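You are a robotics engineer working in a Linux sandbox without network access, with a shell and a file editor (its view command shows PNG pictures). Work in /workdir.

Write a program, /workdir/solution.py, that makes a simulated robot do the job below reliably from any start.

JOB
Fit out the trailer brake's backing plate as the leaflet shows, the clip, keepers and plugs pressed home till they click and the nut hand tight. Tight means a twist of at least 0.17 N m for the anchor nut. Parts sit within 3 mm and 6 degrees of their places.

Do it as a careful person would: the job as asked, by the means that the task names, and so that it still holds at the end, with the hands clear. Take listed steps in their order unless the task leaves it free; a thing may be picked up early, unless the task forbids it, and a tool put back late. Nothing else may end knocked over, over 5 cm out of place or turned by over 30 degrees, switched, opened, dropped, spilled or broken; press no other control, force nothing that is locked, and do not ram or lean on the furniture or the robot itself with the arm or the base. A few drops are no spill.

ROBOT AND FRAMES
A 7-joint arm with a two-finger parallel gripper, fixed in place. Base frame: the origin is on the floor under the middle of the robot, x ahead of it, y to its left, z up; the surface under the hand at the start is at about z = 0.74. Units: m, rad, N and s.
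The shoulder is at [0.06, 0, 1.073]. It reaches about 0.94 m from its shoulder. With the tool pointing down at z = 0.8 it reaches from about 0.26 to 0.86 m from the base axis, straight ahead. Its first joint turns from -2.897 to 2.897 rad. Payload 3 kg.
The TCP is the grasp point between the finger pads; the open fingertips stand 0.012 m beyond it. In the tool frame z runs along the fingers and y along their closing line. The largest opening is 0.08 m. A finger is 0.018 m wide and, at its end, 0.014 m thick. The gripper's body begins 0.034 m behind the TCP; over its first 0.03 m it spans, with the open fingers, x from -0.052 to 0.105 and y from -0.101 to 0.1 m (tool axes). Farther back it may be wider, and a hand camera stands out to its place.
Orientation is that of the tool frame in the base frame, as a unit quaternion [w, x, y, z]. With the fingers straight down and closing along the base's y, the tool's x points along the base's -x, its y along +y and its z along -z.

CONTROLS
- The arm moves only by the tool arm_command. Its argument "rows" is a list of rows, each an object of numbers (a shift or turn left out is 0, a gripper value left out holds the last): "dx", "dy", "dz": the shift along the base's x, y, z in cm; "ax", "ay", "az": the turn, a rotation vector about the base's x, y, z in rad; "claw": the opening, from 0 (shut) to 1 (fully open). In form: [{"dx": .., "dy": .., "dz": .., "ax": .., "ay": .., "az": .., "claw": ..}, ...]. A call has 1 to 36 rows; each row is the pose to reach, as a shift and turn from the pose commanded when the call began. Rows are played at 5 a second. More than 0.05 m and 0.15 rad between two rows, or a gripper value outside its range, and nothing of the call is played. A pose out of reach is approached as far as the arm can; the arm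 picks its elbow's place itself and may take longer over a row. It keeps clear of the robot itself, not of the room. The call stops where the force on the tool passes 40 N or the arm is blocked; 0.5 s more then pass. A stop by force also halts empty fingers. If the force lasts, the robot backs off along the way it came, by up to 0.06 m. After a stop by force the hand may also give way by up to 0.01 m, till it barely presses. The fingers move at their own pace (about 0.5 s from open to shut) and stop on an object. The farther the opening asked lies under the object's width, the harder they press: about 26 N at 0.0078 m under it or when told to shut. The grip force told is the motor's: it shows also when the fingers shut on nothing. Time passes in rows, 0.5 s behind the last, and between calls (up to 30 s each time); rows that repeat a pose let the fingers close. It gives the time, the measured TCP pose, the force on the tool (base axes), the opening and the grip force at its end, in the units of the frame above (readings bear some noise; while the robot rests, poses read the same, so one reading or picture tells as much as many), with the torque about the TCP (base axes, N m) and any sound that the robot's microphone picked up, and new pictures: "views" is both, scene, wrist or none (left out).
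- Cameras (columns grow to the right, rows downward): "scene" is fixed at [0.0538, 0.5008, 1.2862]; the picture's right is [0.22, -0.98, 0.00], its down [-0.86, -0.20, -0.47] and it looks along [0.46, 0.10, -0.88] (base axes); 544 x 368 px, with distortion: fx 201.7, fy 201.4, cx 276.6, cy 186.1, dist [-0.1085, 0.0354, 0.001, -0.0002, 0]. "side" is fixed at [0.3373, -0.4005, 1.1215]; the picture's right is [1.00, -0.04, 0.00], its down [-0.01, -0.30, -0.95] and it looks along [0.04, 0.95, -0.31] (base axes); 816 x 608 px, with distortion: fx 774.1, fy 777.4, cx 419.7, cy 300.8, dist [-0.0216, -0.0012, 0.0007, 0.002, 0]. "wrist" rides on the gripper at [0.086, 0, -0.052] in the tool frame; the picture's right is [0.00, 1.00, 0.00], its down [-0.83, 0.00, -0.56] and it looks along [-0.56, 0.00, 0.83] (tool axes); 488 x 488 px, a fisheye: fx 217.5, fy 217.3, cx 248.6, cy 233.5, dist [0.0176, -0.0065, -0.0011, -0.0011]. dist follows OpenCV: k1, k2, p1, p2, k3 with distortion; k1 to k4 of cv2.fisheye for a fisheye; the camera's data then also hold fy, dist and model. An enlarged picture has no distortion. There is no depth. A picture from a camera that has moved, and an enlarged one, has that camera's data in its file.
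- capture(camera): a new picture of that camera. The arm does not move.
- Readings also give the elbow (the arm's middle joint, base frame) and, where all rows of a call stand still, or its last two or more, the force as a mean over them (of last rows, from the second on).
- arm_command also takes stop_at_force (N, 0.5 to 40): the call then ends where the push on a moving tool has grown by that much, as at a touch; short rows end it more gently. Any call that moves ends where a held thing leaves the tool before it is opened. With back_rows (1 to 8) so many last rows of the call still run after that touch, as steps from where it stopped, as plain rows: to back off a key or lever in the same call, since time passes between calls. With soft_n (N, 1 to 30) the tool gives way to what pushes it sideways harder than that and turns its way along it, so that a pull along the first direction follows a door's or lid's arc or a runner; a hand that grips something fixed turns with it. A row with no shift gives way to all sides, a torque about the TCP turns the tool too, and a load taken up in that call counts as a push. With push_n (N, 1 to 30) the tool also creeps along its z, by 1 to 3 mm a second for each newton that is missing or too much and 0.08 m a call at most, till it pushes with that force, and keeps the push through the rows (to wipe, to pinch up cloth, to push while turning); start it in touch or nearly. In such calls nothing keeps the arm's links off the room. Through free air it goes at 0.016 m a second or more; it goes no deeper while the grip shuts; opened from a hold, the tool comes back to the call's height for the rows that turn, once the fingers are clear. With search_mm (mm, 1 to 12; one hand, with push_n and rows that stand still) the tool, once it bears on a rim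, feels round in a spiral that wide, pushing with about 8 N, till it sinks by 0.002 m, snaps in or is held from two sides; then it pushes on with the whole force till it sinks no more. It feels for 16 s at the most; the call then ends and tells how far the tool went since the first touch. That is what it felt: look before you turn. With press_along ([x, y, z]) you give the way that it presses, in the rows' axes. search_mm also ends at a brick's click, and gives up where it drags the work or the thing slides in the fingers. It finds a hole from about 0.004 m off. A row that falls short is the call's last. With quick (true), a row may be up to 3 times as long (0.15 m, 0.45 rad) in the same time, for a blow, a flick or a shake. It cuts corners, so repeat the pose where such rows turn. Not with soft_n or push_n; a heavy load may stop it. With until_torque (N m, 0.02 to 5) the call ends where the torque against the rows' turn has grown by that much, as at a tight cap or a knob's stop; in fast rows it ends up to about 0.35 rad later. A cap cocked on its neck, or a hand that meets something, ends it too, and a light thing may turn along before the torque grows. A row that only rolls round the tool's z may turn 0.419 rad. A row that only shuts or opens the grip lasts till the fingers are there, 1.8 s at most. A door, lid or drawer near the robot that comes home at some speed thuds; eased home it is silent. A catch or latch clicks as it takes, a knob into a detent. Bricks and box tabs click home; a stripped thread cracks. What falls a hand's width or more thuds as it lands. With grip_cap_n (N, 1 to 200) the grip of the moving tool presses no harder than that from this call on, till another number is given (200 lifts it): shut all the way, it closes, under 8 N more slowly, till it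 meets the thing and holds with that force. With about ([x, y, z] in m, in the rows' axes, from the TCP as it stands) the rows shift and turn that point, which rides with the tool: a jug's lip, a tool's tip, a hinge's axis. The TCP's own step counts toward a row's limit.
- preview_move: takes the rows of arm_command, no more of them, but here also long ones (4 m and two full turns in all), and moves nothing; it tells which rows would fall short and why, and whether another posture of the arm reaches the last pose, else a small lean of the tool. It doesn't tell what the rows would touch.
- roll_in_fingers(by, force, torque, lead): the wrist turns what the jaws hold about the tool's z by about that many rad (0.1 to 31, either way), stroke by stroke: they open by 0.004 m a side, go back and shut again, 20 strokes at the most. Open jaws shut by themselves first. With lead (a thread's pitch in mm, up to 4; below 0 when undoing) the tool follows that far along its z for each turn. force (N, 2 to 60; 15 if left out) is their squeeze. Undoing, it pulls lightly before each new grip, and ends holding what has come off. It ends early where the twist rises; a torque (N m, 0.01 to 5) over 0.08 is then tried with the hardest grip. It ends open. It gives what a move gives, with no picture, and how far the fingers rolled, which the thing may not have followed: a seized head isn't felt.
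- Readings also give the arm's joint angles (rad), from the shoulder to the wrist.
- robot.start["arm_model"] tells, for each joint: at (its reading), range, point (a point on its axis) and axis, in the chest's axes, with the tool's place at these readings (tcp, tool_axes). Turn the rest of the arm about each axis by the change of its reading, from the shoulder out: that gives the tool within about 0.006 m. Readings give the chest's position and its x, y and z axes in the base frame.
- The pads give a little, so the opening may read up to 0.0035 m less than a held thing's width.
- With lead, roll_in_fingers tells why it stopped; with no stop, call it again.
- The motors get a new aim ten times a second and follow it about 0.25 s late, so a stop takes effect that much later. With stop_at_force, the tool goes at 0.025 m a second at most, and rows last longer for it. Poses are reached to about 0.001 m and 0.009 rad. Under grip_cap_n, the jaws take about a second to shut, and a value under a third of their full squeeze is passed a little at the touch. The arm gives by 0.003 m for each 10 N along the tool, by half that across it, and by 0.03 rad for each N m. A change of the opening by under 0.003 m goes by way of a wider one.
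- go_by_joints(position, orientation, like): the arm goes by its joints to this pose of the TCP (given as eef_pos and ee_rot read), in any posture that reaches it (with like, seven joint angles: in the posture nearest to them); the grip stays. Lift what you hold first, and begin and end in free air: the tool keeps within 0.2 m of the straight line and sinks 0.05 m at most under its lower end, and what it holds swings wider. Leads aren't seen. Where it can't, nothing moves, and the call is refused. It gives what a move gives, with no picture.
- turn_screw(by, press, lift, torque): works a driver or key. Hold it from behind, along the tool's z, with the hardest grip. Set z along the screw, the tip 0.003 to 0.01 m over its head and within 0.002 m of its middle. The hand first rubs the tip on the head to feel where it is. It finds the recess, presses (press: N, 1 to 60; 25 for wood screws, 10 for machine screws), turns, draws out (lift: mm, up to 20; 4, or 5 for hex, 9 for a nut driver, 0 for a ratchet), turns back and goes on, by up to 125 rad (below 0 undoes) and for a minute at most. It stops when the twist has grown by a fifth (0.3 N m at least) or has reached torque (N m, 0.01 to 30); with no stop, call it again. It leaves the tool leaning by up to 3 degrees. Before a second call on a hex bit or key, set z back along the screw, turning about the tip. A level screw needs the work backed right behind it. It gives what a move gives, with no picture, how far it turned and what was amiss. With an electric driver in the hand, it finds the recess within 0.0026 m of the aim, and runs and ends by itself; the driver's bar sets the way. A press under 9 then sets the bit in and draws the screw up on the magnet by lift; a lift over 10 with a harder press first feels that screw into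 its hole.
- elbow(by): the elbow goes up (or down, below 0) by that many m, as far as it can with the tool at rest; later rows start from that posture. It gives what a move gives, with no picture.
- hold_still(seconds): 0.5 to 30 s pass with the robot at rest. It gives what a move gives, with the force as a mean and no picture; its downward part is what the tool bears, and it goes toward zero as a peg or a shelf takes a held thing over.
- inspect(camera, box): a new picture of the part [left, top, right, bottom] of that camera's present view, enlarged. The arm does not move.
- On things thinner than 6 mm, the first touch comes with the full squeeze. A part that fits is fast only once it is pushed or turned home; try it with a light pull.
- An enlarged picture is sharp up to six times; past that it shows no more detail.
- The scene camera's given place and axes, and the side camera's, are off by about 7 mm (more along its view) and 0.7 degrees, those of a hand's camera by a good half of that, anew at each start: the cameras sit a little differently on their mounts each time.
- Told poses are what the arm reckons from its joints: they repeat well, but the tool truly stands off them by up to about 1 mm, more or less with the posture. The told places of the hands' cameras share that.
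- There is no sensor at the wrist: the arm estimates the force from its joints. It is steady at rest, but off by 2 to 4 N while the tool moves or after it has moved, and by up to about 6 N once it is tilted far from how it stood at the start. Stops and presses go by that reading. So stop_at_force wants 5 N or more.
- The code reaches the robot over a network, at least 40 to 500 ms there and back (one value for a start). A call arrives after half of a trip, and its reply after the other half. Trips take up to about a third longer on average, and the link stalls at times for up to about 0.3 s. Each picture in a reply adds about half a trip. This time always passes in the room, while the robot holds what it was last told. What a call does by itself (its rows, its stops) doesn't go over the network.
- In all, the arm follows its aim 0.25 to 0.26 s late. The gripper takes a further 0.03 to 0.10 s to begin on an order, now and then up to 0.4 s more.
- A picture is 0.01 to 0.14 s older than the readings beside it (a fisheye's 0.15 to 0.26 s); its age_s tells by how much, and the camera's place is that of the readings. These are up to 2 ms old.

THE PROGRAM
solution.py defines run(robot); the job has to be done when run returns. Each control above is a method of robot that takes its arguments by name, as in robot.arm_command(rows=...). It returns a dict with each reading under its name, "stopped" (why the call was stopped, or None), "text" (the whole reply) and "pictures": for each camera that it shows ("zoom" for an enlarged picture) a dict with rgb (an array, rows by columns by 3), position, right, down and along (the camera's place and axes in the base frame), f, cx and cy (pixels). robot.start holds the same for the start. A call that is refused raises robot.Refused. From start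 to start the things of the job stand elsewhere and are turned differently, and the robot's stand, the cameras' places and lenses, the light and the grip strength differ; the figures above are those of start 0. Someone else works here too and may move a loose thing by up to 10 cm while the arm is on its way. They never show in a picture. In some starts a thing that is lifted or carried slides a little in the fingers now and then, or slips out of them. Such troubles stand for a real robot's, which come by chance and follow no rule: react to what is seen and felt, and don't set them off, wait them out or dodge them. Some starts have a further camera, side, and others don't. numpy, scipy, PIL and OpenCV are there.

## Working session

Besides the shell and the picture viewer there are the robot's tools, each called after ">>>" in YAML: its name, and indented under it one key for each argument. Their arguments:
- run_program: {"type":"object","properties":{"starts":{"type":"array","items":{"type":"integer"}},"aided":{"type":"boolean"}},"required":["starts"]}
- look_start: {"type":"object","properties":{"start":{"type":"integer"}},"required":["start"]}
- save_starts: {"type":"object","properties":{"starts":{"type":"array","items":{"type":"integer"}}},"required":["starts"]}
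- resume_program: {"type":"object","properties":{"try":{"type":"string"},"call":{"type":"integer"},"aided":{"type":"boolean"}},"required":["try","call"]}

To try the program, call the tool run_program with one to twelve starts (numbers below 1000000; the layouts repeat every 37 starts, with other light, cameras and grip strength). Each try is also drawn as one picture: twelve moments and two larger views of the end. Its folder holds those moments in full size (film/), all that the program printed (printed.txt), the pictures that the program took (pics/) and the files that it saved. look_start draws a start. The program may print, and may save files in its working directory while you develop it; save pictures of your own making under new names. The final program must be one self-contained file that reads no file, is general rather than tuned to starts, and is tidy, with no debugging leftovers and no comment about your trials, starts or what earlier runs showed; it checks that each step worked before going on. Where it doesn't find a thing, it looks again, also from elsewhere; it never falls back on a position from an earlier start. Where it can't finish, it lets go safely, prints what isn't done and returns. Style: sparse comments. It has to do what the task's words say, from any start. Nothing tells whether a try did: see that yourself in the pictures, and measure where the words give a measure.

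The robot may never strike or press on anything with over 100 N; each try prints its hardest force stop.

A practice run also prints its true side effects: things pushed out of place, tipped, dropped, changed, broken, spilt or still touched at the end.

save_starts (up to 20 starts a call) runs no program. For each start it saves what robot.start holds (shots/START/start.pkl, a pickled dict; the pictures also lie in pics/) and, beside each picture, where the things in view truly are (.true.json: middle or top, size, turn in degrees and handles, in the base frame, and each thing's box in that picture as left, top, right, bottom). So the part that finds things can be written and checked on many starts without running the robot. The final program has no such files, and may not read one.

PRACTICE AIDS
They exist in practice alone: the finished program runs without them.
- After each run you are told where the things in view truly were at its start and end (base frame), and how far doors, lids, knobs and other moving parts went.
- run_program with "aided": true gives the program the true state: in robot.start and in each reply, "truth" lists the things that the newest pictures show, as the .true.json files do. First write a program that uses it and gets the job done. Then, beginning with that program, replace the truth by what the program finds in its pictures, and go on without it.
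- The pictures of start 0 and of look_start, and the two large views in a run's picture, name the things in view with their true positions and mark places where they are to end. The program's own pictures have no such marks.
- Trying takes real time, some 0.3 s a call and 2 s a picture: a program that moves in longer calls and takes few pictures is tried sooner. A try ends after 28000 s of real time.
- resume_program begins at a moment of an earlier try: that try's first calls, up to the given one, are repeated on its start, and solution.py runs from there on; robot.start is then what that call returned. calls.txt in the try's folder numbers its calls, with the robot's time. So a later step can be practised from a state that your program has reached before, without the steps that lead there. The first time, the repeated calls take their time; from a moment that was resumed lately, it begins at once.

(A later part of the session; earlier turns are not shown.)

View /workdir/tmp/slips031.png

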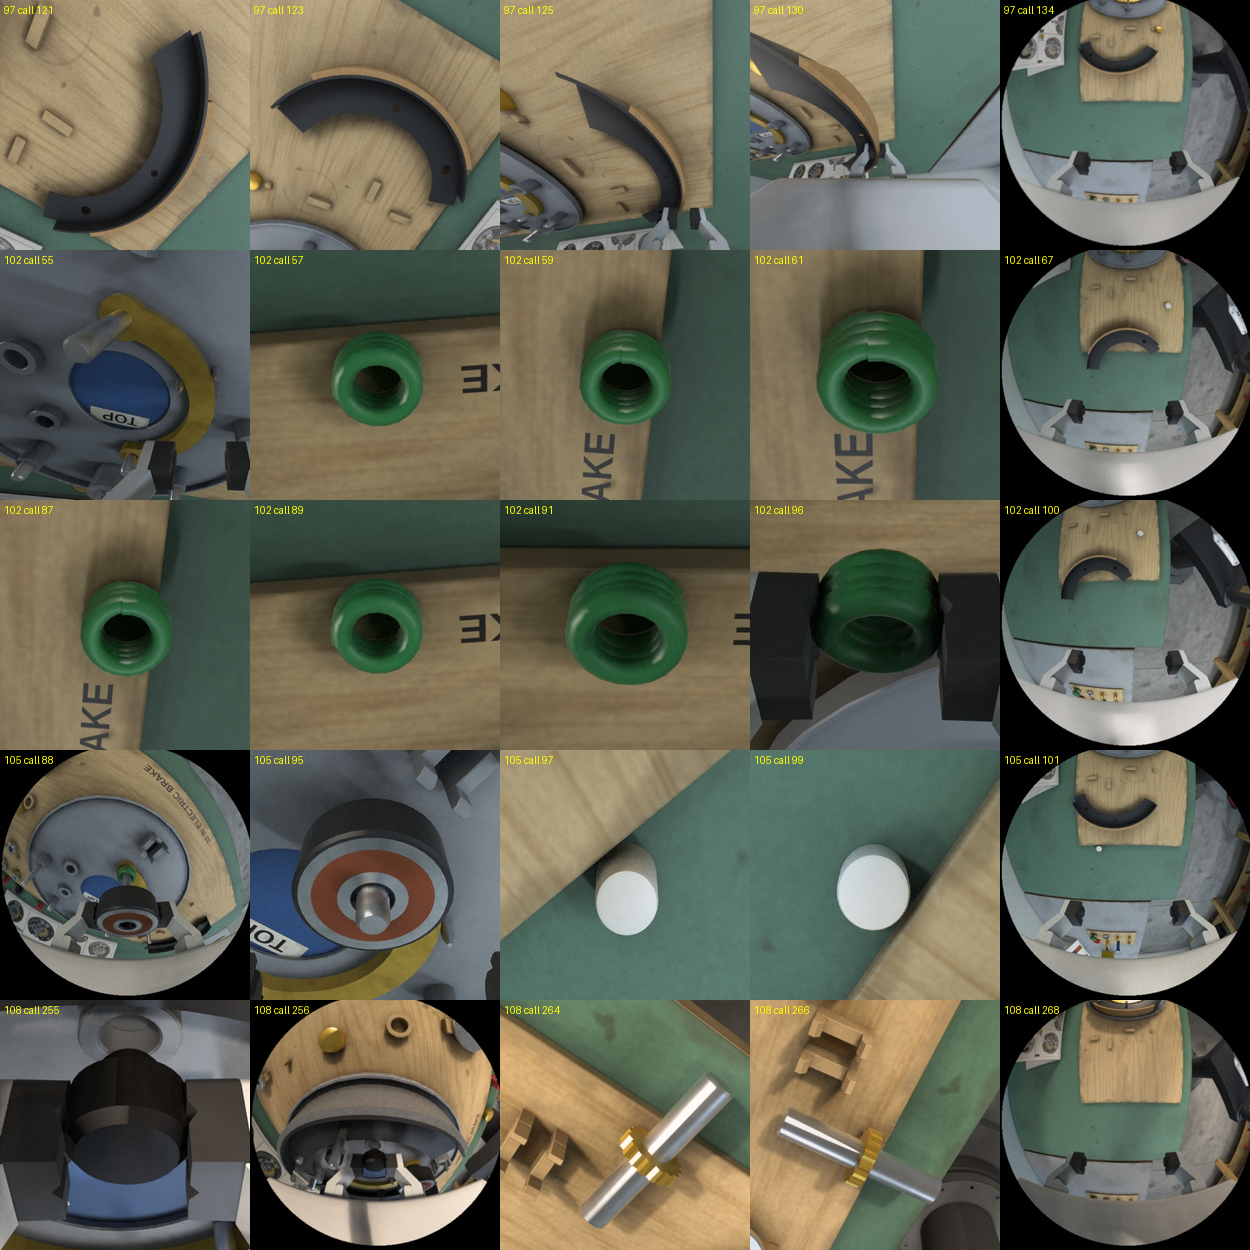

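```bash
cd /workdir && cmp solution.py runs/031_start108/solution.py && echo "solution.py is the file that was tried"; grep -n -i -E "trial|truth|debug|/workdir|open\(|np\.load|imread|imwrite|start [0-9]" solution.py; grep -n "print(" solution.py; wc -l solution.py
```

```text
solution.py is the file that was tried
749:            print(f"The arm keeps its posture: {trouble}")
2417:        print(f"Stopped: {trouble}. Not done: {', '.join(step.kind.name for step in left)}.")
2421:        print(f"The hand is not clear: {trouble}.")
2421 solution.py
```

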